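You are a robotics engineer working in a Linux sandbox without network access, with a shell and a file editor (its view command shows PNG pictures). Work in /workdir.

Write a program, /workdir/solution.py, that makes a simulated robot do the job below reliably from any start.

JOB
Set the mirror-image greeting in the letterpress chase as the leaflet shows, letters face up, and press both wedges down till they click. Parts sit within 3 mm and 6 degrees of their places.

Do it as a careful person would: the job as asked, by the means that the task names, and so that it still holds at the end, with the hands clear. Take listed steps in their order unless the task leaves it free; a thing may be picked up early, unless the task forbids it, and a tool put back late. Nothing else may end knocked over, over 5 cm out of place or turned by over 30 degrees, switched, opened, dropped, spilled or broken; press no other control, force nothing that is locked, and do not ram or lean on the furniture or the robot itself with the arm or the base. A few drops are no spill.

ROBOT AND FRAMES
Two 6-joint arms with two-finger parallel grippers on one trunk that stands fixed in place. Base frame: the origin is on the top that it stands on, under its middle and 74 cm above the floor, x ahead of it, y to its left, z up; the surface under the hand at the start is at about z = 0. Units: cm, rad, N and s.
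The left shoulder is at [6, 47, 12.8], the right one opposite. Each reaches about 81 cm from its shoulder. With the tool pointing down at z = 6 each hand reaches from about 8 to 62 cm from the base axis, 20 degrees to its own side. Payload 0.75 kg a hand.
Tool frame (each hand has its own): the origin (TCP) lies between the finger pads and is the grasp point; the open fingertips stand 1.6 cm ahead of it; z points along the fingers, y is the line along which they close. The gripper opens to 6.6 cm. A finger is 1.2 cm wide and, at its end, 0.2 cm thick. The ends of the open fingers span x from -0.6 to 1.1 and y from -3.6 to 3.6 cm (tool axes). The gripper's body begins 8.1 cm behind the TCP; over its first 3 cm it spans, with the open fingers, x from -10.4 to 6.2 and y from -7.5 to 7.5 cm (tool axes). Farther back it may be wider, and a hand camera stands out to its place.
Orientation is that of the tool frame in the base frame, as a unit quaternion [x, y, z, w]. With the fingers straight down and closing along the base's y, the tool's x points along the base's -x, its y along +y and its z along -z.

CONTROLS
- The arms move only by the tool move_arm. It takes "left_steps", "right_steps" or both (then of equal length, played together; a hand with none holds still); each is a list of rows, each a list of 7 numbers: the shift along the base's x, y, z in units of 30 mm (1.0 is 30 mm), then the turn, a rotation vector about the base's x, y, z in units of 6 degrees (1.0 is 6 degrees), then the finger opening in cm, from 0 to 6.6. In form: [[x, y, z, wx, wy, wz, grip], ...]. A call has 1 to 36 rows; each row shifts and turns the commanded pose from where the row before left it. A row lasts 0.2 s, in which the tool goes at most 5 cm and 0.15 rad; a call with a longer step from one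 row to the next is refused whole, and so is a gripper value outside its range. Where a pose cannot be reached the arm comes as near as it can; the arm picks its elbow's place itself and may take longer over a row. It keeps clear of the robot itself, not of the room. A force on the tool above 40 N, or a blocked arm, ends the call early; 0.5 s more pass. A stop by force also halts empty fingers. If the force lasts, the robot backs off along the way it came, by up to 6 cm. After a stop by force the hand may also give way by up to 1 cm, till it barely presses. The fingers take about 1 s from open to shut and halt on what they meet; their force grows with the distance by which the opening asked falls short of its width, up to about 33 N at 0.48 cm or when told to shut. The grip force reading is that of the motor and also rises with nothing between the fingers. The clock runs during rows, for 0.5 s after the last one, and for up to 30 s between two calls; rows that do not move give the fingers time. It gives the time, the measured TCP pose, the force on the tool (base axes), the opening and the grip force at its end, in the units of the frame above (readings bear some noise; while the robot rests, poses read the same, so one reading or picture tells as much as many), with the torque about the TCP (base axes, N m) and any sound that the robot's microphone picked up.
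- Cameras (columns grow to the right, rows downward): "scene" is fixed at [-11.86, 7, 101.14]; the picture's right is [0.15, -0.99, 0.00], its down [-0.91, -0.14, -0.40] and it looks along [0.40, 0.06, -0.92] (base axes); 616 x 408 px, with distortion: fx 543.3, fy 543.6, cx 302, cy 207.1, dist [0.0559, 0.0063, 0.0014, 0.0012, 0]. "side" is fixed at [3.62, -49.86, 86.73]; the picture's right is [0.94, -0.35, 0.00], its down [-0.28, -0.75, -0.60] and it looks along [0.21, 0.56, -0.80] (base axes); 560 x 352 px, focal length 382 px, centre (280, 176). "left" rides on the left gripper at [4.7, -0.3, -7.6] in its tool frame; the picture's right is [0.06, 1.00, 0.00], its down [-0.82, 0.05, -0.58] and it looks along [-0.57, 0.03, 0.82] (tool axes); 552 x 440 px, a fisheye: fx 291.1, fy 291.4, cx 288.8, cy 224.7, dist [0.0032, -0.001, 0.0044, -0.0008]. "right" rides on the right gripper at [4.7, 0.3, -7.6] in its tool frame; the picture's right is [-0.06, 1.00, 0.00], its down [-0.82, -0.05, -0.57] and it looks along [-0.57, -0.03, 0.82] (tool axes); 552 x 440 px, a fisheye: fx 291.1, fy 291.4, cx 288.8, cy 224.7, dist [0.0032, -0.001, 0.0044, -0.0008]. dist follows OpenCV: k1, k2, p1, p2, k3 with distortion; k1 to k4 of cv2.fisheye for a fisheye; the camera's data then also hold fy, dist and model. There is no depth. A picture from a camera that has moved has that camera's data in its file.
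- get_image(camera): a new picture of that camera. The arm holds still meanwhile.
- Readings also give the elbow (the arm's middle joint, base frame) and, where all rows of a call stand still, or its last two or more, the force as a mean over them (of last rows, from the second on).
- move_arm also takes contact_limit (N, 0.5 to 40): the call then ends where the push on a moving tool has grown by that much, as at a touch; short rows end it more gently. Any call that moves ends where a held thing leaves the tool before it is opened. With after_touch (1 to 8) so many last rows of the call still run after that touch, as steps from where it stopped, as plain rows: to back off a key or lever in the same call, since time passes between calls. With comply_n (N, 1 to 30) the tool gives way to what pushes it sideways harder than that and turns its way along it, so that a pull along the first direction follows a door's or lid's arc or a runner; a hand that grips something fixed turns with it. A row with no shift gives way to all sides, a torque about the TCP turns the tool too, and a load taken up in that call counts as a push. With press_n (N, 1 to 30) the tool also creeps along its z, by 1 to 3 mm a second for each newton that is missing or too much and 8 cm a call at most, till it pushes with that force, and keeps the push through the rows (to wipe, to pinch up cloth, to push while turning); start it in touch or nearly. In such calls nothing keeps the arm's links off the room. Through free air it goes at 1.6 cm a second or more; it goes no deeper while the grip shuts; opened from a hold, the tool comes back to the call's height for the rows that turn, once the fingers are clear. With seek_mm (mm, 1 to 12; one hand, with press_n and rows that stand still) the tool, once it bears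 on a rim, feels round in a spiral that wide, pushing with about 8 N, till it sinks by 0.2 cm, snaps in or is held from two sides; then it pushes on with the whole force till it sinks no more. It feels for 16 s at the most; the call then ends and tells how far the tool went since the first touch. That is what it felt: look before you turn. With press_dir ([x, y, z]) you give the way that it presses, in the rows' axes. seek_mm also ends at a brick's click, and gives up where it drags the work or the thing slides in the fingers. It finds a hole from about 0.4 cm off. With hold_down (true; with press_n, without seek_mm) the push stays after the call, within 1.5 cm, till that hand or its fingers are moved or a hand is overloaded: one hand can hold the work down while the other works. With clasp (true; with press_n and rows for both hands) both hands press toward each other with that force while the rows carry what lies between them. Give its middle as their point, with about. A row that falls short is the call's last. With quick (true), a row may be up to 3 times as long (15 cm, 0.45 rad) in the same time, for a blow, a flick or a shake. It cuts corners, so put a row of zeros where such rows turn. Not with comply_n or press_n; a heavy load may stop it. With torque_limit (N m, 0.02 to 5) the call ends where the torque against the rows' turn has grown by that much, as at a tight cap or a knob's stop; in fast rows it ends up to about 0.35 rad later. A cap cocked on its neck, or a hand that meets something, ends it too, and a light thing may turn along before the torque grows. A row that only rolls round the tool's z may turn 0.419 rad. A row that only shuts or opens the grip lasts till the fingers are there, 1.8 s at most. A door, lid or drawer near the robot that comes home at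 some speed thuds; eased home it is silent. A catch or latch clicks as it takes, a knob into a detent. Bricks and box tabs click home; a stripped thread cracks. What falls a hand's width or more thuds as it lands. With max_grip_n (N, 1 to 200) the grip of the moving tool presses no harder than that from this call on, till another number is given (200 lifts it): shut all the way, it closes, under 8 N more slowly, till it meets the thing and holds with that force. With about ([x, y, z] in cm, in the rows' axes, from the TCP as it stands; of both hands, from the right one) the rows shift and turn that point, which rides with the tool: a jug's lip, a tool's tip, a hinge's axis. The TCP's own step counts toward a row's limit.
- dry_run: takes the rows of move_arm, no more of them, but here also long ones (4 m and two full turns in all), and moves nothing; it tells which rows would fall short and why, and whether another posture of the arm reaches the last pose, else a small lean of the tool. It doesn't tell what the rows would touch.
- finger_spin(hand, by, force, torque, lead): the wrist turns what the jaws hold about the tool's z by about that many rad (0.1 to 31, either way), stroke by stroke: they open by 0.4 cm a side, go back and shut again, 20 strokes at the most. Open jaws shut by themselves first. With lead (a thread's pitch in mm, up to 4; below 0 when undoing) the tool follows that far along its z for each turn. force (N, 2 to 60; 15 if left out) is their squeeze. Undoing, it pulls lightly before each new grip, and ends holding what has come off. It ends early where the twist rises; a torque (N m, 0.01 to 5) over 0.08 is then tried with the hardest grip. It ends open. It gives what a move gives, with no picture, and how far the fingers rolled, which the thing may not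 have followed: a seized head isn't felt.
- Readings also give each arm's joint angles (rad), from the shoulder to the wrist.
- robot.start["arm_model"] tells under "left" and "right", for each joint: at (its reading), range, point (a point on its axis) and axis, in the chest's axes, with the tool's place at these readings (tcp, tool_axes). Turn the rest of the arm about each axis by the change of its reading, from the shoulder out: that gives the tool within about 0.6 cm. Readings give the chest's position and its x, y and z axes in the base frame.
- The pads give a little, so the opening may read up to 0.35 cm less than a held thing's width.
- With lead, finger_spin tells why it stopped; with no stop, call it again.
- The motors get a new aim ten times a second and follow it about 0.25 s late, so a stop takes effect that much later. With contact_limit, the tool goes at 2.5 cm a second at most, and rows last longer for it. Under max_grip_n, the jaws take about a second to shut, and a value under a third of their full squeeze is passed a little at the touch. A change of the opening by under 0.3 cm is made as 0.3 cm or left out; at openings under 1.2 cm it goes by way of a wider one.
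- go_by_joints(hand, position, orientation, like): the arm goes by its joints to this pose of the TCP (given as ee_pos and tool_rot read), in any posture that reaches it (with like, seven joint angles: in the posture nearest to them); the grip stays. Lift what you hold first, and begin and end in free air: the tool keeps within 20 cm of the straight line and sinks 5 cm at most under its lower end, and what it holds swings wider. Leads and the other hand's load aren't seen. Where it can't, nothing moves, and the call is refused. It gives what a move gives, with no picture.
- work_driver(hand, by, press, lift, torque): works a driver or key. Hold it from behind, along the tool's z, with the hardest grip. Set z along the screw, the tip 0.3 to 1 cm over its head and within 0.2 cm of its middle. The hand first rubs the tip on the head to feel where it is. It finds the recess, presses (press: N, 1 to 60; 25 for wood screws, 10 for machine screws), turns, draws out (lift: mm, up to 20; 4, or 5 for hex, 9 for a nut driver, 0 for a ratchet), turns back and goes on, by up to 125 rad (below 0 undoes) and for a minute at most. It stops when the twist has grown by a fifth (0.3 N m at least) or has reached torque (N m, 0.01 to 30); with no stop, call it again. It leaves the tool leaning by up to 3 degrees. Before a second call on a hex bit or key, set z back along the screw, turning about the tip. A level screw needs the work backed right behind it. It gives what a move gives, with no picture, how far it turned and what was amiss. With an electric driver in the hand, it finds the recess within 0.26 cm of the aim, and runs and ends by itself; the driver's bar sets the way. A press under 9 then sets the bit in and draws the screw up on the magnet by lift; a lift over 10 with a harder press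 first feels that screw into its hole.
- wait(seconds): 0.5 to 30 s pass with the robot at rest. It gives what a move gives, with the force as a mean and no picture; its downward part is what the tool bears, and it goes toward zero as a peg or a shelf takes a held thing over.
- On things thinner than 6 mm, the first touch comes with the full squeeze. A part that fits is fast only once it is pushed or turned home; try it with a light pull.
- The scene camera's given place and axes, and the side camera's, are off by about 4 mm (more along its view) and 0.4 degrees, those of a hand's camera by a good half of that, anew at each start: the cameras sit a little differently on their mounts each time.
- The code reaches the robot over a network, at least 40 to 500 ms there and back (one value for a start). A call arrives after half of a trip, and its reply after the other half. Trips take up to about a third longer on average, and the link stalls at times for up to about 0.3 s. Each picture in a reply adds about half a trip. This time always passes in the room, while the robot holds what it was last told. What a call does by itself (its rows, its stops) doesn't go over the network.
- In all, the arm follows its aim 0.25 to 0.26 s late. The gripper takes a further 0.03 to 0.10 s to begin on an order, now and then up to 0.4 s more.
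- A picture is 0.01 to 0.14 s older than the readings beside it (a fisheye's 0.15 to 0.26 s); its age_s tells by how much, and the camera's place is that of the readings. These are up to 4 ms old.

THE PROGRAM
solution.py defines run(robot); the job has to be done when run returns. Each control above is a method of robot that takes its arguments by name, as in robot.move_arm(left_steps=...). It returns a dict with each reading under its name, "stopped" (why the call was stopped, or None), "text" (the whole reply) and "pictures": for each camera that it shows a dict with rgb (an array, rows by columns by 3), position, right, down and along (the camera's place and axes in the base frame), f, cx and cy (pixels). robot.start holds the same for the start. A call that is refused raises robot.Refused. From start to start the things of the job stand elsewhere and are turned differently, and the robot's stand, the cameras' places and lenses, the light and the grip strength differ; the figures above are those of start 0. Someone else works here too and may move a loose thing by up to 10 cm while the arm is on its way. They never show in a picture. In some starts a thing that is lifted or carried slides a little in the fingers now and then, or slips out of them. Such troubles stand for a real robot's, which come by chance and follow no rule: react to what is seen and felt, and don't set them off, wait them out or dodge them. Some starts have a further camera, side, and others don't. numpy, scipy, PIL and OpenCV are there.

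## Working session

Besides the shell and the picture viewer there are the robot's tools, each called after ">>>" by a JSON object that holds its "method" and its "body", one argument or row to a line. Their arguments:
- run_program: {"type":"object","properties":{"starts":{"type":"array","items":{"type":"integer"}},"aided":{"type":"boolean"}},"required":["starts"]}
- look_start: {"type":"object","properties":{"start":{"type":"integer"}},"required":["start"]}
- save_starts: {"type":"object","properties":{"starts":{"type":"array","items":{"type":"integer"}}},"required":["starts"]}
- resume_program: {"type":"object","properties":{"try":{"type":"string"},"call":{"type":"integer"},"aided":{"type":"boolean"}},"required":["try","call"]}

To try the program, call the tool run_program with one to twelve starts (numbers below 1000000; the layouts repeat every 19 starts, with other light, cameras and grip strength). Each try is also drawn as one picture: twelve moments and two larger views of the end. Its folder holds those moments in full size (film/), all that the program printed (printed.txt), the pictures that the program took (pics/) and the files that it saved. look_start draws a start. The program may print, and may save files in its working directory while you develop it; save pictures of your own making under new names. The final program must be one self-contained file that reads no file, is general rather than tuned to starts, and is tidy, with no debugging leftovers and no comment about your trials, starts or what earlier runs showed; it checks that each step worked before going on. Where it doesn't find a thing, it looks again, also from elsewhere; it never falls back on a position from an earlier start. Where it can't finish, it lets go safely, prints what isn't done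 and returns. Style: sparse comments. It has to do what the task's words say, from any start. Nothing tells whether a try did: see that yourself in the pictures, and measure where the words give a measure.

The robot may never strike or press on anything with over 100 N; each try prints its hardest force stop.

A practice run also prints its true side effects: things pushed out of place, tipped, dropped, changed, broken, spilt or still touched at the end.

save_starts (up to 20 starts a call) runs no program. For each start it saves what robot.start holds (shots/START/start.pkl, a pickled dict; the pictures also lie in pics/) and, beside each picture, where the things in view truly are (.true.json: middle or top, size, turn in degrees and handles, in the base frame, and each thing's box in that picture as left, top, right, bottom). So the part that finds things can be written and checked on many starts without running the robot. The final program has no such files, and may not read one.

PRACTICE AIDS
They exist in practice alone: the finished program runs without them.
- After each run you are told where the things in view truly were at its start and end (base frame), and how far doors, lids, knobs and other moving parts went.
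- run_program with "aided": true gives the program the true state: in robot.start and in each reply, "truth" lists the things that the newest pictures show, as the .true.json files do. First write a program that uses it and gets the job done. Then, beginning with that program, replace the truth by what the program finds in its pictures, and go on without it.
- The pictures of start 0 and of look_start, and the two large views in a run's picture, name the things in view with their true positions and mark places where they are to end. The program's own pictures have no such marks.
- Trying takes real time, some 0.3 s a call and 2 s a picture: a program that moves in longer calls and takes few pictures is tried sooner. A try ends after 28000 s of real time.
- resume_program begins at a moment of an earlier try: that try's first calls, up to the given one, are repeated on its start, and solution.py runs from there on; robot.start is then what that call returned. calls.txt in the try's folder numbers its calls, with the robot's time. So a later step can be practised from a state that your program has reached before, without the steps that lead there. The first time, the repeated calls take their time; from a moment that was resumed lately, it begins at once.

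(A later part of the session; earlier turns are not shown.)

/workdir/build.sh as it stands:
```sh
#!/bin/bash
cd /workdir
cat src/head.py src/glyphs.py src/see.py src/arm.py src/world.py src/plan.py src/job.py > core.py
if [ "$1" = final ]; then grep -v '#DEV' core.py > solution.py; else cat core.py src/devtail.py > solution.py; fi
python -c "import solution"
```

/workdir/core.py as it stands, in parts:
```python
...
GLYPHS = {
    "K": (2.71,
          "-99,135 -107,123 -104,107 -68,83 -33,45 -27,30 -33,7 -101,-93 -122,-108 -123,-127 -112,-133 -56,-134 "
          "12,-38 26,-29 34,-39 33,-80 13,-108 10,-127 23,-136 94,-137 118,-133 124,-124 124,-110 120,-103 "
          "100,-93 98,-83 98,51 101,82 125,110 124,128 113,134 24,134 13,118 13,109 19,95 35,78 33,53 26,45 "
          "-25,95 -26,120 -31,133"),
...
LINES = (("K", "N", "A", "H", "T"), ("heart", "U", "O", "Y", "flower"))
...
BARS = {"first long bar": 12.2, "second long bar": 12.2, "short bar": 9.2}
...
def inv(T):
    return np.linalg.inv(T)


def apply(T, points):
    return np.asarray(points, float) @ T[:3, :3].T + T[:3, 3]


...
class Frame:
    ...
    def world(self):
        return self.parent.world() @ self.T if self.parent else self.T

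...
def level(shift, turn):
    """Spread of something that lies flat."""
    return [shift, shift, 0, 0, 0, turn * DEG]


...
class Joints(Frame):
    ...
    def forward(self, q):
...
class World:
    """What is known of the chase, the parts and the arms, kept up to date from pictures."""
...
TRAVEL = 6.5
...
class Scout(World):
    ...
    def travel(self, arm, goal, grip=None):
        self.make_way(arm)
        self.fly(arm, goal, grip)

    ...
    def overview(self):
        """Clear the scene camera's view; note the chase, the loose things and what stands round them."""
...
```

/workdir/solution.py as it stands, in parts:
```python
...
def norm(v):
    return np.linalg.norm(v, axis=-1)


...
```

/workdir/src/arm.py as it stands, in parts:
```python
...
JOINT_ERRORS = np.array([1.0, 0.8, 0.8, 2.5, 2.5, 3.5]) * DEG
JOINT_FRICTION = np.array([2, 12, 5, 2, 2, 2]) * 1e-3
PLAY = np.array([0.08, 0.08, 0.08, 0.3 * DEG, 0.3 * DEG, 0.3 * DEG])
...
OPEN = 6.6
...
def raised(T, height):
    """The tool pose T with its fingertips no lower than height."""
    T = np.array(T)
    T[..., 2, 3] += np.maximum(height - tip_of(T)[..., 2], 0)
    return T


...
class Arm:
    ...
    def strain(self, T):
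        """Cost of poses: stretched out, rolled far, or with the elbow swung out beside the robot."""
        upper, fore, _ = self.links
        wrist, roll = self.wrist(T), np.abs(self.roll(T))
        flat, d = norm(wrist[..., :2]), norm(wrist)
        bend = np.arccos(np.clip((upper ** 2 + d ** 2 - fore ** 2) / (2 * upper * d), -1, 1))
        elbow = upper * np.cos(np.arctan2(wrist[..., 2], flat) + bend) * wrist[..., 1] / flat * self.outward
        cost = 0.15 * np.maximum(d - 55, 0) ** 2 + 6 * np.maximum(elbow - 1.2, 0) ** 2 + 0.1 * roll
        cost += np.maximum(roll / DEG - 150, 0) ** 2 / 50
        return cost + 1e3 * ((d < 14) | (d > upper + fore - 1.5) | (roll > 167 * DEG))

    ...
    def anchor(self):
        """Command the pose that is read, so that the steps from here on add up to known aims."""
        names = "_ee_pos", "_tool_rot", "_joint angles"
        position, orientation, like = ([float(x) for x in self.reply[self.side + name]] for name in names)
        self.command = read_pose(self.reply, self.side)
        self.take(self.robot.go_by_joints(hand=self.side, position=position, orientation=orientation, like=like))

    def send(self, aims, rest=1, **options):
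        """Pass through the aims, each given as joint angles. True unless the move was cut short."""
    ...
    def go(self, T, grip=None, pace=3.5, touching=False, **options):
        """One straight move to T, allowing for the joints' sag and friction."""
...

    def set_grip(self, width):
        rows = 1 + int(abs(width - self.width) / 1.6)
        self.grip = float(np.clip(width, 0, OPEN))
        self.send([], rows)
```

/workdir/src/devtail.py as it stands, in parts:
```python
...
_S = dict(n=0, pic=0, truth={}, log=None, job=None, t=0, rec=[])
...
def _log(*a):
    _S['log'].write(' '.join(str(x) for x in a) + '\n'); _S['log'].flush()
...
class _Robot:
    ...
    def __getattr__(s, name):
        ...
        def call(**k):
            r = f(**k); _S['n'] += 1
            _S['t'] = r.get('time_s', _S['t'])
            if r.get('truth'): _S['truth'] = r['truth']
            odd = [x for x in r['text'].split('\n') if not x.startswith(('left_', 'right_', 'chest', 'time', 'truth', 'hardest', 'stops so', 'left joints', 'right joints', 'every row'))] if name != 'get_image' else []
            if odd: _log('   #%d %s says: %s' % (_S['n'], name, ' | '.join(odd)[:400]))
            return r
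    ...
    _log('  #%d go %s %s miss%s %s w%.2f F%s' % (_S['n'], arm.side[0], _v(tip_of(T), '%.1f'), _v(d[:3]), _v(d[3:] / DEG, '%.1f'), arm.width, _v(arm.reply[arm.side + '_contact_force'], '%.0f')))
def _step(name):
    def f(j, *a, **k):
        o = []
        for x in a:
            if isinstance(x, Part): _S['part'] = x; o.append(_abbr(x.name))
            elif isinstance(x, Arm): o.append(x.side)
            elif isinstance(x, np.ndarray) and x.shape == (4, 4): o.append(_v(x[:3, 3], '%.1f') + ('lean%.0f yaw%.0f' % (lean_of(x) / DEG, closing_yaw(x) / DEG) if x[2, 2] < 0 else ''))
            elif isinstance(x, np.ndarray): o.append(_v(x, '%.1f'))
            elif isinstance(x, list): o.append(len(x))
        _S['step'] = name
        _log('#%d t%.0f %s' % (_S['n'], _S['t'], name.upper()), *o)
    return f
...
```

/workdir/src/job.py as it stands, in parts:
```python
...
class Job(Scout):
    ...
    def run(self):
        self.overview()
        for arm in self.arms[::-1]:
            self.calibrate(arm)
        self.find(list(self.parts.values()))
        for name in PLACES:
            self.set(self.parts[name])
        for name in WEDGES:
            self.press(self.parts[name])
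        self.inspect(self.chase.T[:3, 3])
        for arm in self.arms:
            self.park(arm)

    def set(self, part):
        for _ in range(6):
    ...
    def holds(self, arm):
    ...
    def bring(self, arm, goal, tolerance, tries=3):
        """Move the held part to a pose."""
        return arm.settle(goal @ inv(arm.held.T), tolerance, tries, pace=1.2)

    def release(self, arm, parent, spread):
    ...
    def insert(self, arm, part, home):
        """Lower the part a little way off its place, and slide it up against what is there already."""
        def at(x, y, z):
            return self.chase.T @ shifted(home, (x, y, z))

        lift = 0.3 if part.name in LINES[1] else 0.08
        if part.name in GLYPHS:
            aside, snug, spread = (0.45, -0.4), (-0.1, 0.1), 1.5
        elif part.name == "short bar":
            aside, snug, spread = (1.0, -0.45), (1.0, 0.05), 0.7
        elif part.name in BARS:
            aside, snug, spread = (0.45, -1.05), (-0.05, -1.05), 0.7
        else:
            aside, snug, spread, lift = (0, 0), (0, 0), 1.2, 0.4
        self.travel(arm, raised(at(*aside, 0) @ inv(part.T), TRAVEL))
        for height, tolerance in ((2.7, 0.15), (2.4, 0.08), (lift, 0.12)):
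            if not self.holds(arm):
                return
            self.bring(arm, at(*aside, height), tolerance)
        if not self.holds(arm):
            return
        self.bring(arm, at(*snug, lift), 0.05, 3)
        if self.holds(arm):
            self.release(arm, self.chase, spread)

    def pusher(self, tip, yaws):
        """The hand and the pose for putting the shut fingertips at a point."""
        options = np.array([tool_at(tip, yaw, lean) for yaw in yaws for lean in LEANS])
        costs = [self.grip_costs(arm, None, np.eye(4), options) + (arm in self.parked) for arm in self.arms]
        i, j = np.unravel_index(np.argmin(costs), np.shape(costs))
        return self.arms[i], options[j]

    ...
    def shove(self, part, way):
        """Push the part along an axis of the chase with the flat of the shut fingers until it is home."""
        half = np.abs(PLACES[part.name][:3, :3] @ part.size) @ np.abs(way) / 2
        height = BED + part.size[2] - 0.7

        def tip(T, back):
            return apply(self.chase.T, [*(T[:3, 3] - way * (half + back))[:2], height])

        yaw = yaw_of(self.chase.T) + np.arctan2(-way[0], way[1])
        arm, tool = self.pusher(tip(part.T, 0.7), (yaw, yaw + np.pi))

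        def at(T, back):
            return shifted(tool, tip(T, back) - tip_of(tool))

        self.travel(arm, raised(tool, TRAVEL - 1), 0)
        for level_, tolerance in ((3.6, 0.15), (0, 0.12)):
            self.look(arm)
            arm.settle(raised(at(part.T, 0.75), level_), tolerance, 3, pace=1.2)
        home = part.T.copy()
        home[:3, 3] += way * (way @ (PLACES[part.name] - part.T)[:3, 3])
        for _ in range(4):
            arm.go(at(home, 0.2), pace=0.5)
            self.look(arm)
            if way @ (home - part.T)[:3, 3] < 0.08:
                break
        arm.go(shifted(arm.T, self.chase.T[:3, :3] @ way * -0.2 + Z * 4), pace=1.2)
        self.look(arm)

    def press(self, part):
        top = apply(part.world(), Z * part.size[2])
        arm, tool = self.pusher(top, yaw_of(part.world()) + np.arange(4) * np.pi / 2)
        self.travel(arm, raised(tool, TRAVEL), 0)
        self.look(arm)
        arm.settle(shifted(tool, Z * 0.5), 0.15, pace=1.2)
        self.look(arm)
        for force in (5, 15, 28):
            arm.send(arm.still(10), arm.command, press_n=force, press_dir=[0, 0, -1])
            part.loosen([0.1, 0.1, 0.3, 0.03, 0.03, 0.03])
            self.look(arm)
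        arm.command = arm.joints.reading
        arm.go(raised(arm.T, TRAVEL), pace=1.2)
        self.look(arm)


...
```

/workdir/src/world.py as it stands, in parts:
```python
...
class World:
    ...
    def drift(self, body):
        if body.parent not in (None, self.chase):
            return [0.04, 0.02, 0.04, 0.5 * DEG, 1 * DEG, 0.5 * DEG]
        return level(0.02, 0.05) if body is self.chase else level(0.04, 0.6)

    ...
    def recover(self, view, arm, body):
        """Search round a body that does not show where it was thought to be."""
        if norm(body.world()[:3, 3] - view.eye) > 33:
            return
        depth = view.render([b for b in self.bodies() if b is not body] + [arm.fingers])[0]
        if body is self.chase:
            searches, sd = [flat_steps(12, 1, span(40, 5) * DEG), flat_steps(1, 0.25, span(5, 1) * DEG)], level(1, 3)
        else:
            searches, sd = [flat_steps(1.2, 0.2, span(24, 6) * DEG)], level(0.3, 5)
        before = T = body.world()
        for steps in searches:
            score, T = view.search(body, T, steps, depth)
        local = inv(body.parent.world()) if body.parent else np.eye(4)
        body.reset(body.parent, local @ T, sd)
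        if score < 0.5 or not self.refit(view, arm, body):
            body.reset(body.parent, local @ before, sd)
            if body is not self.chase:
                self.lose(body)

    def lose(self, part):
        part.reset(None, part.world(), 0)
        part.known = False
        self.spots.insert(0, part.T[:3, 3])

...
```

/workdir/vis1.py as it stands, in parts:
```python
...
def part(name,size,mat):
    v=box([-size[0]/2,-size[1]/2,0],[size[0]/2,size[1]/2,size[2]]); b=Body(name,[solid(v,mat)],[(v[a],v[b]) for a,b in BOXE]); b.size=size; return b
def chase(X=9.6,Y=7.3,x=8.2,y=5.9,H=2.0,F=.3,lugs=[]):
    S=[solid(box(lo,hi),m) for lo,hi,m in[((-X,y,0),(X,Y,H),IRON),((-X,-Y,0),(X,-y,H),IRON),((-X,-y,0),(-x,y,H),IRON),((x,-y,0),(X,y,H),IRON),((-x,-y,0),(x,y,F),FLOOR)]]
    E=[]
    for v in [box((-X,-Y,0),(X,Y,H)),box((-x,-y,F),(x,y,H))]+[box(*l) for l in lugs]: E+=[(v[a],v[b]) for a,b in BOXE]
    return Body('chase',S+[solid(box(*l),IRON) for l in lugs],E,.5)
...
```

>>> {"method": "run_program", "body": {
  "starts": [0,9],
  "aided": true
}}

```text
start 0: the program ran to its end; ended at 285 s after 170 calls; force stops 0; side effects: none; picture: runs/008_start0/film.png
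truly, at the start (base frame, cm): letterpress chase middle [33.0, -1.2, 1.0], turned -95.0 degrees; type letter k block middle [42.8, 28.1, 1.2], turned -162.0 degrees; type letter n block middle [50.6, 30.7, 1.2], turned 90.0 degrees; type letter a block middle [19.4, 37.4, 1.2], turned -25.0 degrees; type letter h block middle [17.7, 12.8, 1.2], turned -48.0 degrees; type letter t block middle [36.7, 16.2, 1.2], turned -40.0 degrees; heart ornament middle [12.7, 19.9, 1.2], turned 39.0 degrees; type letter u block middle [13.1, 25.7, 1.2], turned -13.0 degrees; type letter o block middle [28.6, 22.3, 1.2], turned -144.0 degrees; type letter y block middle [46.7, 7.7, 1.2], turned -7.0 degrees; flower ornament middle [45.7, -11.1, 1.2], turned -171.0 degrees; long spacing bar middle [9.6, -20.2, 0.8], turned -107.0 degrees; long spacing bar middle [38.3, -20.3, 0.8], turned -137.0 degrees; short spacing bar middle [37.1, -27.7, 0.8], turned -177.0 degrees; long locking wedge middle [26.7, -16.8, 1.1], turned 20.0 degrees; short locking wedge middle [17.0, 2.3, 1.1], turned -48.0 degrees
truly, at the end (base frame, cm): letterpress chase middle [33.0, -1.2, 1.0], turned -95.0 degrees; type letter k block middle [42.8, 28.1, 1.2], turned -162.0 degrees; type letter n block middle [50.6, 30.7, 1.2], turned 90.0 degrees; type letter a block middle [19.4, 37.4, 1.2], turned -25.0 degrees; type letter h block middle [17.7, 12.8, 1.2], turned -48.0 degrees; type letter t block middle [36.7, 16.2, 1.2], turned -40.0 degrees; heart ornament middle [12.7, 19.9, 1.2], turned 39.0 degrees; type letter u block middle [13.1, 25.7, 1.2], turned -13.0 degrees; type letter o block middle [28.6, 22.3, 1.2], turned -144.0 degrees; type letter y block middle [46.7, 7.7, 1.2], turned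 -7.0 degrees; flower ornament middle [45.7, -11.1, 1.2], turned -171.0 degrees; long spacing bar middle [9.6, -20.2, 0.8], turned -107.0 degrees; long spacing bar middle [38.3, -20.3, 0.8], turned -137.0 degrees; short spacing bar middle [37.1, -27.7, 0.8], turned -177.0 degrees; long locking wedge middle [26.7, -16.8, 1.1], turned 20.0 degrees; short locking wedge middle [17.0, 2.3, 1.1], turned -48.0 degrees
time_s: 0.9
left_ee_pos: [35.89, 28.1, 21.16]
left_tool_rot: [0.001, 1.0, 0.007, -0.009]
left_contact_force: [-0.6, 0.4, 2.7]
left_ft_torque: [-0.01, -0.07, 0.02]
left_grip_width: 6.59
left_gripper_force: 0.2
left_joint angles: [0.565, -0.003, 0.0, 1.63, -0.002, 1.538, 0.562]
left_elbow: [11.0, 43.9 [ 2.00000000e-02 -1.00000000e-02  1.60000000e-01 -6.00546552e-03
 -5.99346658e-03  1.19989321e-05]
time_s: 1.8
left_ee_pos: [35.88, 28.11, 21.14]
left_tool_rot: [0.001, 1.0, 0.007, -0.01]
left_contact_force: [-0.6, 0.9, 2.8]
left_ft_torque: [0.0, -0.08, 0.01]
left_grip_width: 6.59
left_gripper_force: 0.1
left_joint angles: [0.565, -0.003, 0.0, 1.632, -0.002, 1.538, 0.562]
left_elbow: [11.0, 43.9, [-5.00000000e-02 -5.00000000e-02  4.40000000e-01  6.01713955e-03
 -5.98114470e-03  1.79974264e-05]

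start 9: the program ran to its end; ended at 271 s after 170 calls; force stops 0; side effects: none; picture: runs/008_start9/film.png
truly, at the start (base frame, cm): letterpress chase middle [22.1, 4.9, 1.0], turned -71.0 degrees; type letter k block middle [43.8, 29.7, 1.2], turned 90.0 degrees; type letter n block middle [42.8, 46.0, 1.2], turned -94.0 degrees; type letter a block middle [19.9, 41.2, 1.2], turned -156.0 degrees; type letter h block middle [27.5, 37.5, 1.2], turned -85.0 degrees; type letter t block middle [35.5, -12.4, 1.2], turned -29.0 degrees; heart ornament middle [46.8, 37.5, 1.2], turned 16.0 degrees; type letter u block middle [35.5, 14.9, 1.2], turned -149.0 degrees; type letter o block middle [35.9, 37.2, 1.2], turned -147.0 degrees; type letter y block middle [41.0, 13.6, 1.2], turned -43.0 degrees; flower ornament middle [20.7, 32.5, 1.2], turned -154.0 degrees; long spacing bar middle [13.6, -14.4, 0.8], turned 170.0 degrees; long spacing bar middle [36.4, -0.4, 0.8], turned -91.0 degrees; short spacing bar middle [43.7, -15.5, 0.8], turned 109.0 degrees; long locking wedge middle [44.2, 6.4, 1.1], turned 54.0 degrees; short locking wedge middle [24.7, -15.1, 1.1], turned 72.0 degrees
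truly, at the end (base frame, cm): letterpress chase middle [24.1, 10.0, 1.0], turned -75.0 degrees; type letter k block middle [43.8, 29.7, 1.2], turned 90.0 degrees; type letter n block middle [42.8, 46.0, 1.2], turned -94.0 degrees; type letter a block middle [19.9, 41.2, 1.2], turned -156.0 degrees; type letter h block middle [27.5, 37.5, 1.2], turned -85.0 degrees; type letter t block middle [35.5, -12.4, 1.2], turned -29.0 degrees; heart ornament middle [46.8, 37.5, 1.2], turned 16.0 degrees; type letter u block middle [35.5, 14.9, 1.2], turned -149.0 degrees; type letter o block middle [35.9, 37.2, 1.2], turned -147.0 degrees; type letter y block middle [41.0, 13.6, 1.2], turned -43.0 degrees; flower ornament middle [20.7, 32.5, 1.2], turned -154.0 degrees; long spacing bar middle [13.6, -14.4, 0.8], turned 170.0 degrees; long spacing bar middle [36.4, -0.4, 0.8], turned -91.0 degrees; short spacing bar middle [43.7, -15.5, 0.8], turned 109.0 degrees; long locking wedge middle [44.2, 6.4, 1.1], turned 54.0 degrees; short locking wedge middle [24.7, -15.1, 1.1], turned 72.0 degrees
time_s: 0.8
left_ee_pos: [35.49, 33.24, 28.24]
left_tool_rot: [0.001, 1.0, 0.003, -0.008]
left_contact_force: [0.9, -0.6, 4.6]
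left_ft_torque: [-0.1, 0.07, -0.05]
left_grip_width: 6.61
left_gripper_force: 0.0
left_joint angles: [0.436, -0.087, 0.0, 1.491, 0.0, 1.756, 0.433]
left_elbow: [9.01, 45.61, [-3.00000000e-02  7.00000000e-02  1.00000000e-01 -3.99976268e-06
 -3.99976268e-03 -1.19992880e-05]
time_s: 1.6
left_ee_pos: [35.49, 33.24, 28.22]
left_tool_rot: [0.001, 1.0, 0.003, -0.008]
left_contact_force: [0.9, -1.1, 4.0]
left_ft_torque: [-0.04, 0.05, -0.01]
left_grip_width: 6.61
left_gripper_force: 0.3
left_joint angles: [0.436, -0.087, 0.0, 1.491, 0.0, 1.756, 0.433]
left_elbow: [9.01, 45.61 [-4.00000000e-02  1.00000000e-02  6.30000000e-01  1.60173946e-02
 -9.96637885e-03  2.19964220e-05]
```

```bash
cd /workdir && ls -la --time-style=full-iso runs/008_start*/rec.pkl runs/008_start*/solution.py; cat > c5.py <<'E'
import pickle,numpy as np,sys,glob
np.set_printoptions(suppress=True,precision=2,linewidth=200)
R=[r for f in sorted(glob.glob(f'runs/{sys.argv[1]}_*/rec.pkl')) for r in pickle.load(open(f,'rb'))]
for tag in dict.fromkeys(r['tag'] for r in R):
    m=np.array([r['miss'] for r in R if r['tag']==tag]); xy=np.linalg.norm(m[:,:2],axis=1)*10
    print('%-7s'%tag,'xy',np.percentile(xy,[50,90,100]),'z mean %.1f'%(m[:,2].mean()*10),np.percentile(abs(m[:,2])*10,[50,90,100]),'tilt',np.percentile(np.linalg.norm(m[:,3:5],axis=1)*57.3,[50,100]),'yaw',np.percentile(abs(m[:,5])*57.3,[50,100]), ' dq',np.mean([r['q']-r['goal'] for r in R if r['tag']==tag],0)*1e3)
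f=lambda v,k='%6.1f':''.join(k%x for x in np.clip(v,-99,99))
for r in R[int(sys.argv[2]):int(sys.argv[3])]:
    print(r['side'][0],'%-6s d%.0f'%(r['tag'],r['d']),'want',f((r['goal']-r['q0'])*1e3,'%4.0f'),' err',f((r['q']-r['goal'])*1e3,'%4.0f'),' lag',f((r['c']-r['q'])*1e3,'%4.0f'),' sag',f(r['sag']*1e3,'%4.0f'),' miss',f(r['miss'][:3]*10,'%5.1f'))
E
python c5.py 008 0 36
```

```text
-rw-r--r-- 1 agent agent 71982 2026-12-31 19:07:07.057216795 +0000 runs/008_start0/rec.pkl
-rw-r--r-- 1 agent agent 67180 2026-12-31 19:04:28.993637269 +0000 runs/008_start0/solution.py
-rw-r--r-- 1 agent agent 71982 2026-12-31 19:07:00.210405028 +0000 runs/008_start9/rec.pkl
-rw-r--r-- 1 agent agent 67180 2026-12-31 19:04:29.496665369 +0000 runs/008_start9/solution.py
far     xy [1.79 3.96 5.39] z mean -0.6 [ 2.32  5.48 12.59] tilt [0.41 1.49] yaw [0.19 0.52]  dq [ 0.67  1.85 -1.47  0.9   0.75  0.09]
down    xy [1.25 2.   4.43] z mean 0.7 [1.16 2.92 5.36] tilt [0.21 0.49] yaw [0.12 0.25]  dq [-0.22 -0.34 -1.95 -0.47  2.9  -0.04]
again   xy [0.97 1.79 2.42] z mean -0.3 [0.84 1.67 4.08] tilt [0.25 0.6 ] yaw [0.1  0.34]  dq [-0.25  1.02 -0.35 -0.03  1.34 -0.1 ]
again2  xy [0.75 1.47 1.88] z mean -0.0 [0.62 1.24 2.35] tilt [0.21 0.61] yaw [0.1  0.42]  dq [-0.3   0.56 -0.7   0.06  0.9   0.36]
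small   xy [0.92 1.63 2.33] z mean 0.0 [0.42 1.54 2.56] tilt [0.18 0.45] yaw [0.08 0.43]  dq [ 0.19  0.04 -0.05  0.2  -0.32 -0.46]
down2   xy [1.1  1.9  2.38] z mean 0.7 [1.18 3.46 6.8 ] tilt [0.22 0.64] yaw [0.11 0.31]  dq [-0.1  -1.28  0.06 -0.18 -0.77 -0.43]
again3  xy [0.74 1.33 2.08] z mean 0.1 [0.69 1.74 2.03] tilt [0.19 0.7 ] yaw [0.09 0.33]  dq [ 0.24  0.05 -0.27 -0.19  0.43 -0.13]
slide   xy [1.1  1.88 2.66] z mean -0.3 [1.03 1.91 3.68] tilt [0.18 0.43] yaw [0.09 0.5 ]  dq [-0.59 -0.35  1.49 -0.19 -2.46 -0.23]
up      xy [1.34 2.18 2.36] z mean -1.2 [1.24 3.47 5.34] tilt [0.24 0.53] yaw [0.11 0.49]  dq [-0.12 -0.51  4.41  0.06 -2.36  0.16]
l far    d38 want   99  99   5 -99 -99 -99  err  -10   1  10   4   2  -4  lag    5  -2  -8  -5   1  -2  sag   -7 -13  -3   1   5  -5  miss  -1.0  4.7 -3.2
l down   d37 want   10  40  50 -11 -99  25  err    0   2  -4  -3   3   0  lag    4  -4  -3  -1  -2   1  sag    2 -14 -12  -3   3  -1  miss   0.9 -0.1  0.7
l again  d37 want   -0  -2   4   3  -3  -0  err    1   2  -3  -3   3   4  lag    1 -16  -3   5   1  -5  sag    2 -15  -9  -1   1  -1  miss   0.7 -0.2  0.4
l again2 d37 want   -1  -2   3   3  -3  -4  err    1   2  -3  -3   3   4  lag   -1 -15  -3   7   4  -9  sag    2 -15  -8   1   1  -2  miss   0.6 -0.2  0.4
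l small  d37 want   -6  -1   2   3  -3  -8  err    1   0  -1   3   1  -4  lag   -1 -15  -3   2  -0  -3  sag    2 -15  -8   3   2  -5  miss  -0.5 -0.8  0.1
l down2  d36 want   -1  36  39 -10 -74  20  err   -0   6  -5   1   1  -6  lag    1  -9   2  -1  -1   6  sag    1 -15  -8   1   2  -3  miss   1.0 -1.0 -0.6
l again3 d36 want    0  -6   5  -1  -1   6  err   -2  -3  -4   3   0  -5  lag    4 -28   5  -3  -0   8  sag    1 -19  -5   1   1   1  miss   1.0 -1.1  1.9
l slide  d35 want    2  -7  18  -3  -3   6  err   -2  -3   0  -1  -0  -0  lag    5 -26   2  -2  -0   6  sag    2 -17  -2  -0   1   4  miss   0.5  0.4  0.8
l up     d38 want    2 -73 -94  15  99 -35  err    2  -7  10  -3  -3   8  lag    1 -20 -18   5   7  -6  sag    3 -15  -2   0   2   4  miss  -1.7  1.7 -0.4
l far    d39 want   94  23 -51  99 -42  99  err   -4   4  -9   8   8  -8  lag    9 -25   2  -3  -5   7  sag    3  -9 -12   3   4  -3  miss   0.6 -0.9  1.0
l down   d37 want    4  35  70  -7 -99   8  err    4   4  -5   2   7   5  lag    5  -5   7  -8 -11   2  sag    7 -13  -4  -4  -2   4  miss  -1.2 -1.2  0.1
l again  d37 want   -4  -4   5  -2  -7  -5  err    5   4  -4  -1  11  -0  lag   -3 -15   1  -6  -8  -0  sag    4 -15  -1  -5  -7   1  miss  -1.8 -0.1 -0.1
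l again2 d37 want   -5  -4   4   1 -11   0  err    5   4  -6  -5   7   2  lag   -6 -15  -3   3  -8  -0  sag    1 -15  -1  -4  -7   2  miss  -0.5 -0.6  0.2
l small  d37 want   -5  -3   4   5  -7  -1  err    2   2  -3  -4   4   3  lag   -6 -15   4   5  -8  -3  sag   -2 -15  -1  -1  -6   2  miss   0.2 -0.1  0.2
l down2  d36 want   -2  33  42   4 -78  -3  err   -1   1   1  -1   2   4  lag   -4  -4   4   5 -10  -6  sag   -3 -15  -1   1  -6  -0  miss  -0.1  1.0 -0.5
l again3 d36 want    1  -1  -1   1  -2  -4  err   -1   1  -2   3   4  -6  lag    0 -15  -6   1 -11   1  sag   -3 -16  -1   2  -7  -2  miss  -0.3  0.1  0.2
l slide  d36 want   12  -4   6  -3  -5  16  err   -5   3  -6   2   8   3  lag    5 -15   5  -4  -6   0  sag   -2 -16  -1   0  -8   1  miss   1.3  0.6  0.4
l up     d39 want    5 -76 -90  -2  99  -2  err   -5  -6   3   3  -1 -14  lag    8 -21  -9  -5  -6  13  sag    1 -16  -1  -1  -8  -1  miss   0.4  1.3  1.1
l far    d49 want  -99  99 -99 -83  99  99  err   -1   6   8   1  -9  -5  lag    3  -6 -15  -5   3  13  sag    4 -12  -3  -2  -8   6  miss  -0.4  0.4 -4.9
l down   d48 want    1  22  54  -4 -80  12  err    0   2 -10   1   8   1  lag    5  -7   6  -7 -10  12  sag    5 -17 -10  -3  -0  11  miss   0.9 -1.1  2.1
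l again  d48 want   -0  -2  10  -1  -8  -1  err    4   2  -8  -5   4   9  lag    1 -18   6  -1  -6  -0  sag    5 -18  -3  -4  -5  11  miss   0.8 -1.6  1.6
l again2 d48 want   -4  -2   8   5  -4  -9  err    4   2  -1  -2  -1   8  lag   -2 -19   2   3   1  -5  sag    3 -18  -0  -1  -5   5  miss  -0.5 -1.3 -0.6
l small  d48 want   -5  -2   1   2   1  -9  err    4   1  -4  -2   6   4  lag   -5 -18  -6   4  -2  -6  sag    1 -18  -2   1  -2   0  miss  -0.9 -1.1  0.7
l down2  d47 want   -4  24  43  -0 -69   1  err    4  -3  10   1  -7  -1  lag   -7  -3  -6   0   1  -0  sag   -1 -18  -1   2  -3  -2  miss  -2.3 -0.5 -1.2
l again3 d47 want   -4   3 -10  -1   7   1  err    2  -3  10  -1  -9   2  lag   -7 -17 -17   0   1  -2  sag   -3 -16  -7   2   0  -2  miss  -1.3  0.3 -1.6
l slide  d48 want   -7  35 -63   2  29  -9  err   -2  -5   7   4  -9  -6  lag   -4   0 -22  -0  12   0  sag   -4 -16 -10   2   0  -3  miss   0.1  0.2  0.1
l up     d50 want    2 -44 -99   0  99  -6  err   -3   7  -6   6   5  -3  lag    0 -33 -13  -5   3   1  sag   -3 -14 -14   2   6   0  miss   0.3 -0.3 -1.6
l far    d50 want   99  -9   2  10  50 -99  err   -4   1  -5   2   8   3  lag    4 -32  -0  -5  -7  -4  sag   -2 -18 -10  -1   3   2  miss   1.2  1.1  0.9
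l down   d49 want    4  24  68  -3 -96   2  err    2   3  -9  -4   7   4  lag    1 -11   9  -1 -13  -3  sag    2 -19  -6  -3  -4  -1  miss   0.4 -1.2  1.2
l again  d49 want   -2  -3   9   4  -7  -4  err    2   3  -3   1   6   2  lag   -4 -22   3   1  -7  -6  sag    0 -21   0  -0  -8  -1  miss  -1.2 -0.2 -0.7
l again2 d49 want   -2  -3   3  -1  -6  -2  err    2   2  -2  -2   3   1  lag   -5 -20 -10  -1  -2  -6  sag   -1 -21  -1  -1  -8  -3  miss  -0.6 -0.2 -0.3
l small  d49 want    2  -2   2   2  -3   4  err   -2   3  -5  -1   0  -4  lag    2 -23  -7   4   0   2  sag   -2 -21  -3   0  -6  -3  miss   1.7 -0.3 -0.2
l down2  d48 want    2  21  43  -0 -63   8  err   -2  -7   7   1   0  -2  lag    3  -2  -4   0  -6   2  sag   -1 -21  -3   1  -3  -1  miss  -0.2  1.9  1.5
l again3 d48 want    2   7  -7  -1  -0   2  err   -1  -3   6   1  -3   2  lag    3  -2 -18  -1  -1   0  sag    0 -17  -7   1  -4  -0  miss  -0.4  1.1 -0.2
l slide  d48 want    6  15 -24  -1  10   3  err   -2  -4   8   2  -9   0  lag    5   1 -24  -2   7   1  sag    0 -15 -11   1  -3  -1  miss   0.2  0.8 -0.6
l up     d50 want    2 -44 -99   1  99  -9  err   -1   7  -8  -2   2  -1  lag    4 -32 -12   2   1  -3  sag    2 -13 -15   1   2  -1  miss   1.5 -1.0 -0.7
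```

```bash
cd /workdir && cat > c6.py <<'E'
import pickle,numpy as np,sys,glob
from core import *
np.set_printoptions(suppress=True,precision=1,linewidth=200)
for s in (0,9):
  R=pickle.load(open(f'runs/008_start{s}/rec.pkl','rb'))
  class Rb: start=pickle.load(open(f'shots/{s}/start.pkl','rb'))
  w=World(Rb())
  for a in w.arms:
    rs=[r for r in R if r['side']==a.side and r['tag']!='far']
    out=[]
    for j in range(6):
        A=[];b=[]
        for r in rs:
            dq=(r['q']-r['q0'])[j]; want=(r['goal']-r['q0'])[j]
            if abs(dq)<3e-3 or dq*want<=0: continue
            T,J=a.joints.forward(r['q']); lev=lambda p:(J[:3,j]+np.cross(J[3:,j],p))[2]/30
            p=apply(T,(0,0,-10))
            A.append([np.sign(dq),1]+([lev(p)] if j in(1,2) else [])+([np.cross(J[3:,j],T[:3,0])[2],np.cross(J[3:,j],T[:3,2])[2]] if j in (3,4) else []));b.append((r['c']-r['q'])[j]*1e3)
        A=np.array(A);b=np.array(b);x=np.linalg.lstsq(A,b,rcond=None)[0]
        out.append('j%d n%d %s r%.1f'%(j,len(b),x,np.std(b-A@x)))
    print(s,a.side,' | '.join(out))
E
python c6.py
```

```text
0 left j0 n21 [ 3.6 -0.1] r1.6 | j1 n39 [12.4  1.  12.4] r4.0 | j2 n47 [  7.3 -12.4  -8.6] r5.4 | j3 n27 [ 1.9 -0.3 -0.5  1.3] r2.2 | j4 n49 [ 3.2 -3.7 -1.3  9. ] r4.9 | j5 n45 [1.7 0.3] r3.8
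0 right j0 n20 [2.9 0.8] r1.8 | j1 n39 [12.5 -7.4  7.3] r5.6 | j2 n50 [ 5.6  5.3 12.6] r5.8 | j3 n22 [ 0.7 -0.6 -0.1 18.7] r1.9 | j4 n54 [ 1.7  0.1 -0.6  0.2] r4.4 | j5 n36 [ 3.1 -1. ] r3.4
9 left j0 n24 [1.8 0.5] r2.2 | j1 n42 [11.5  4.2 14.3] r4.4 | j2 n45 [  8.3 -43.3 -36.7] r5.3 | j3 n31 [1.  0.6 2.4 4.5] r2.5 | j4 n47 [ 3.6 -0.1  3.1 14.3] r4.2 | j5 n41 [2.4 1.4] r3.4
9 right j0 n24 [1.2 0.4] r2.0 | j1 n35 [11.7  1.7 10.6] r5.4 | j2 n43 [ 4.7 46.4 61.4] r5.6 | j3 n25 [ 0.7  0.8  3.9 31.3] r2.2 | j4 n52 [  2.    0.8   3.4 -17.7] r4.6 | j5 n43 [ 1.5 -0.8] r3.7
```

```bash
cd /workdir && python - <<'E'
s=open('src/arm.py').read()
s=s.replace("JOINT_FRICTION = np.array([2, 12, 5, 2, 2, 2]) * 1e-3","JOINT_FRICTION = np.array([2.3, 12, 6.5, 1.3, 2.5, 2.2]) * 1e-3")
s=s.replace('''    def set_grip(self, width):
        rows = 1 + int(abs(width - self.width) / 1.6)
        self.grip = float(np.clip(width, 0, OPEN))
        self.send([], rows)''','''    def relax(self):
        """Aim where the arm is, so that it no longer pushes."""
        self.send([self.joints.q + self.sag])

    def set_grip(self, width):
        self.grip = float(np.clip(width, 0, OPEN))
        self.send([], 1 + int(abs(width - self.width) / 1.6))''')
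s=s.replace("cost = 0.15 * np.maximum(d - 55, 0) ** 2","cost = 0.15 * np.maximum(d - 53, 0) ** 2")
open('src/arm.py','w').write(s)

s=open('src/world.py').read()
s=s.replace('''            if body is not self.chase:
                self.lose(body)''','''            if body is not self.chase and body.parent is None:
                self.lose(body)''')
s=s.replace("return level(0.02, 0.05) if body is self.chase else level(0.04, 0.6)","return level(0.03, 0.1) if body is self.chase else level(0.05, 0.6)")
open('src/world.py','w').write(s)

s=open('src/job.py').read()
s=s.replace('''        self.overview()
        for arm in self.arms[::-1]:''','''        for arm in self.arms:
            arm.anchor()
        self.overview()
        for arm in self.arms[::-1]:''')
a=s.index("        lift = 0.3 if part.name"); b=s.index("    def pusher(self")
s=s[:a]+'''        lift = 0.3 if part.name in LINES[1] else 0.15
        if part.name in GLYPHS:
            aside, snug, spread = (0.45, -0.4), (-0.15, 0.15), 1.5
        elif part.name == "short bar":
            aside, snug, spread = (1.0, -0.45), (1.0, 0.12), 0.7
        elif part.name in BARS:
            aside, snug, spread = (0.45, -1.05), (-0.12, -1.05), 0.7
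        else:
            aside, snug, spread, lift = (0, 0), (0, 0), 1.2, 0.5
        self.travel(arm, raised(at(*aside, 0) @ inv(part.T), TRAVEL))
        for height, tolerance in ((2.7, 0.2), (2.5, 0.12), (lift, 0.18)):
            if not self.holds(arm):
                return
            self.bring(arm, at(*aside, height), tolerance)
        if not self.holds(arm):
            return
        for _ in range(3):
            arm.go(at(*snug, lift) @ inv(part.T), pace=1.2, touching=True)
            miss = (inv(self.chase.T) @ part.world() - home)[:3, 3] - [*snug, lift]
            if np.abs(miss).max() < 0.22:
                break
        if self.holds(arm):
            arm.relax()
            self.release(arm, self.chase, spread)

'''+s[b:]
s=s.replace("arm.go(at(home, 0.2), pace=0.5)","arm.go(at(home, 0.15), pace=0.5, touching=True)")
s=s.replace("arm.send(arm.still(10), arm.command, press_n=force, press_dir=[0, 0, -1])","arm.send([], 10, press_n=force, press_dir=[0, 0, -1]); _log('press', force, arm.reply['text'])")
s=s.replace("        arm.command = arm.joints.reading\n","        arm.anchor()\n")
open('src/job.py','w').write(s)

d=open('src/devtail.py').read()
d=d.replace("odd = [x for x in r['text'].split('\\n') if not x.startswith(","odd = [x for x in r['text'].split('\\n') if 'joints allow a turn' not in x and not x.startswith(")
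d=d.replace("def _step(name):\n    def f(j, *a, **k):\n        o = []","def _step(name):\n    def f(j, *a, **k):\n        o = []\n        if name == 'find': _pickle.dump(_S['rec'], open('rec.pkl', 'wb'))")
open('src/devtail.py','w').write(d)
E
./build.sh
```

```text
(no output)
```

>>> {"method": "run_program", "body": {
  "starts": [0,4,12,17],
  "aided": true
}}

```text
start 0: the program ran to its end; ended at 734 s after 557 calls; force stops 0; side effects: none; picture: runs/009_start0/film.png
truly, at the start (base frame, cm): letterpress chase middle [33.0, -1.2, 1.0], turned -95.0 degrees; type letter k block middle [42.8, 28.1, 1.2], turned -162.0 degrees; type letter n block middle [50.6, 30.7, 1.2], turned 90.0 degrees; type letter a block middle [19.4, 37.4, 1.2], turned -25.0 degrees; type letter h block middle [17.7, 12.8, 1.2], turned -48.0 degrees; type letter t block middle [36.7, 16.2, 1.2], turned -40.0 degrees; heart ornament middle [12.7, 19.9, 1.2], turned 39.0 degrees; type letter u block middle [13.1, 25.7, 1.2], turned -13.0 degrees; type letter o block middle [28.6, 22.3, 1.2], turned -144.0 degrees; type letter y block middle [46.7, 7.7, 1.2], turned -7.0 degrees; flower ornament middle [45.7, -11.1, 1.2], turned -171.0 degrees; long spacing bar middle [9.6, -20.2, 0.8], turned -107.0 degrees; long spacing bar middle [38.3, -20.3, 0.8], turned -137.0 degrees; short spacing bar middle [37.1, -27.7, 0.8], turned -177.0 degrees; long locking wedge middle [26.7, -16.8, 1.1], turned 20.0 degrees; short locking wedge middle [17.0, 2.3, 1.1], turned -48.0 degrees
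truly, at the end (base frame, cm): letterpress chase middle [33.0, -1.2, 1.0], turned -95.0 degrees; type letter k block middle [38.0, 5.2, 2.0], turned -95.0 degrees; type letter n block middle [37.7, 2.6, 2.0], turned -95.0 degrees; type letter a block middle [37.5, 0.2, 2.0], turned -95.0 degrees; type letter h block middle [37.3, -2.3, 2.0], turned 85.0 degrees; type letter t block middle [37.1, -4.6, 2.0], turned -95.0 degrees; heart ornament middle [33.4, 5.6, 2.0], turned -95.0 degrees; type letter u block middle [33.2, 3.1, 2.0], turned -95.0 degrees; type letter o block middle [33.0, 0.9, 2.0], turned 85.0 degrees; type letter y block middle [32.8, -1.2, 2.0], turned -95.0 degrees; flower ornament middle [32.6, -3.8, 2.0], turned -95.0 degrees; long spacing bar middle [35.3, 0.7, 1.6], turned 85.0 degrees; long spacing bar middle [30.7, 1.0, 1.6], turned -95.0 degrees; short spacing bar middle [33.8, -6.2, 1.6], turned 175.0 degrees; long locking wedge middle [28.8, 2.0, 2.5], turned 82.0 degrees; short locking wedge middle [33.6, -8.3, 1.9], turned -94.0 degrees
calls 557 sim 734 real 834 cpu 69

start 4: the program ran to its end; ended at 652 s after 515 calls; force stops 0; side effects: none; picture: runs/009_start4/film.png
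truly, at the start (base frame, cm): letterpress chase middle [33.3, 3.1, 1.0], turned -85.0 degrees; type letter k block middle [13.2, 12.1, 1.2], turned -20.0 degrees; type letter n block middle [31.4, 35.7, 1.2], turned 61.0 degrees; type letter a block middle [47.6, -3.6, 1.2], turned -95.0 degrees; type letter h block middle [56.2, 33.2, 1.2], turned -122.0 degrees; type letter t block middle [49.5, 28.3, 1.2], turned 138.0 degrees; heart ornament middle [20.5, -5.2, 1.2], turned -40.0 degrees; type letter u block middle [27.1, 22.8, 1.2], turned 97.0 degrees; type letter o block middle [21.9, -17.1, 1.2], turned -86.0 degrees; type letter y block middle [43.9, 17.5, 1.2], turned -122.0 degrees; flower ornament middle [44.1, 26.5, 1.2], turned -42.0 degrees; long spacing bar middle [42.2, -32.2, 0.8], turned 179.0 degrees; long spacing bar middle [42.4, -22.6, 0.8], turned 170.0 degrees; short spacing bar middle [45.0, -14.7, 0.8], turned -63.0 degrees; long locking wedge middle [31.6, -26.1, 1.1], turned -133.0 degrees; short locking wedge middle [25.2, -11.7, 1.1], turned -118.0 degrees
truly, at the end (base frame, cm): letterpress chase middle [33.3, 3.1, 1.0], turned -84.0 degrees; type letter k block middle [37.1, 10.4, 2.0], turned -84.0 degrees; type letter n block middle [37.3, 7.7, 2.0], turned -84.0 degrees; type letter a block middle [37.5, 5.3, 2.0], turned -84.0 degrees; type letter h block middle [37.8, 2.8, 2.0], turned 96.0 degrees; type letter t block middle [38.0, 0.5, 2.0], turned -84.0 degrees; heart ornament middle [32.5, 9.9, 2.0], turned -84.0 degrees; type letter u block middle [32.7, 7.5, 2.0], turned -84.0 degrees; type letter o block middle [32.9, 5.3, 2.0], turned 96.0 degrees; type letter y block middle [33.1, 3.1, 2.0], turned -84.0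 degrees; flower ornament middle [33.4, 0.6, 2.0], turned -84.0 degrees; long spacing bar middle [30.6, 5.0, 1.6], turned 96.0 degrees; long spacing bar middle [35.2, 5.4, 1.6], turned 96.0 degrees; short spacing bar middle [35.1, -1.6, 1.6], turned -174.0 degrees; long locking wedge middle [28.5, 4.7, 1.9], turned 97.0 degrees; short locking wedge middle [35.2, -3.7, 1.9], turned -86.0 degrees
calls 515 sim 652 real 739 cpu 65

start 12: the program ran to its end; ended at 775 s after 524 calls; force stops 0; side effects: none; picture: runs/009_start12/film.png
truly, at the start (base frame, cm): letterpress chase middle [32.4, 0.7, 1.0], turned -84.0 degrees; type letter k block middle [28.9, 31.0, 1.2], turned -9.0 degrees; type letter n block middle [18.3, 11.8, 1.2], turned 95.0 degrees; type letter a block middle [34.7, 16.2, 1.2], turned -80.0 degrees; type letter h block middle [14.7, 35.2, 1.2], turned 156.0 degrees; type letter t block middle [16.2, -0.9, 1.2], turned -176.0 degrees; heart ornament middle [35.8, 26.9, 1.2], turned -63.0 degrees; type letter u block middle [26.9, 19.5, 1.2], turned 135.0 degrees; type letter o block middle [16.9, 6.8, 1.2], turned -25.0 degrees; type letter y block middle [48.0, 6.9, 1.2], turned -141.0 degrees; flower ornament middle [16.0, -6.5, 1.2], turned -36.0 degrees; long spacing bar middle [47.4, -5.3, 0.8], turned 101.0 degrees; long spacing bar middle [33.2, -17.4, 0.8], turned -41.0 degrees; short spacing bar middle [35.4, -28.6, 0.8], turned 13.0 degrees; long locking wedge middle [22.3, -15.2, 1.1], turned 84.0 degrees; short locking wedge middle [45.7, -20.9, 1.1], turned 6.0 degrees
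truly, at the end (base frame, cm): letterpress chase middle [32.4, 0.7, 1.0], turned -84.0 degrees; type letter k block middle [36.1, 7.9, 2.0], turned -84.0 degrees; type letter n block middle [36.3, 5.3, 2.0], turned -84.0 degrees; type letter a block middle [36.6, 2.9, 2.0], turned -84.0 degrees; type letter h block middle [36.8, 0.4, 2.0], turned -84.0 degrees; type letter t block middle [37.0, -1.9, 2.0], turned -84.0 degrees; heart ornament middle [31.5, 7.5, 2.0], turned -84.0 degrees; type letter u block middle [31.7, 5.0, 2.0], turned -84.0 degrees; type letter o block middle [32.0, 2.9, 2.0], turned -84.0 degrees; type letter y block middle [32.2, 0.7, 2.0], turned -84.0 degrees; flower ornament middle [32.4, -1.8, 2.0], turned -84.0 degrees; long spacing bar middle [34.3, 3.0, 1.6], turned 96.0 degrees; long spacing bar middle [29.7, 2.5, 1.6], turned -84.0 degrees; short spacing bar middle [34.1, -4.0, 1.6], turned -174.0 degrees; long locking wedge middle [27.6, 2.3, 1.9], turned 96.0 degrees; short locking wedge middle [34.3, -6.1, 1.9], turned -85.0 degrees
calls 524 sim 774 real 845 cpu 78

start 17: the program ran to its end; ended at 704 s after 514 calls; force stops 0; side effects: none; picture: runs/009_start17/film.png
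truly, at the start (base frame, cm): letterpress chase middle [31.9, 5.0, 1.0], turned -90.0 degrees; type letter k block middle [31.1, 25.0, 1.2], turned 13.0 degrees; type letter n block middle [31.1, 41.7, 1.2], turned 42.0 degrees; type letter a block middle [44.6, 18.8, 1.2], turned -130.0 degrees; type letter h block middle [25.3, 23.4, 1.2], turned 20.0 degrees; type letter t block middle [12.2, 3.0, 1.2], turned -139.0 degrees; heart ornament middle [37.7, 34.2, 1.2], turned 133.0 degrees; type letter u block middle [42.5, 5.0, 1.2], turned 148.0 degrees; type letter o block middle [48.8, 32.7, 1.2], turned -12.0 degrees; type letter y block middle [20.7, 36.8, 1.2], turned 91.0 degrees; flower ornament middle [21.9, 29.8, 1.2], turned -152.0 degrees; long spacing bar middle [16.6, -24.3, 0.8], turned 4.0 degrees; long spacing bar middle [37.7, -15.9, 0.8], turned -61.0 degrees; short spacing bar middle [53.6, -23.5, 0.8], turned -111.0 degrees; long locking wedge middle [21.6, -11.6, 1.1], turned -41.0 degrees; short locking wedge middle [19.9, 1.4, 1.1], turned -54.0 degrees
truly, at the end (base frame, cm): letterpress chase middle [31.9, 5.0, 1.0], turned -90.0 degrees; type letter k block middle [36.3, 11.8, 2.0], turned -90.0 degrees; type letter n block middle [36.3, 9.2, 2.0], turned -90.0 degrees; type letter a block middle [36.3, 6.7, 2.0], turned -90.0 degrees; type letter h block middle [36.3, 4.3, 2.0], turned -90.0 degrees; type letter t block middle [36.3, 2.0, 2.0], turned -90.0 degrees; heart ornament middle [31.7, 11.8, 2.0], turned -90.0 degrees; type letter u block middle [31.7, 9.4, 2.0], turned -90.0 degrees; type letter o block middle [31.7, 7.2, 2.0], turned -90.0 degrees; type letter y block middle [31.7, 5.0, 2.0], turned -90.0 degrees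; flower ornament middle [31.7, 2.5, 2.0], turned -90.0 degrees; long spacing bar middle [29.4, 7.1, 1.6], turned -90.0 degrees; long spacing bar middle [34.0, 7.1, 1.6], turned 90.0 degrees; short spacing bar middle [33.2, 0.2, 1.6], turned -180.0 degrees; long locking wedge middle [27.4, 7.9, 2.5], turned -91.0 degrees; short locking wedge middle [33.5, -2.0, 2.4], turned -92.0 degrees
calls 514 sim 704 real 794 cpu 77
```

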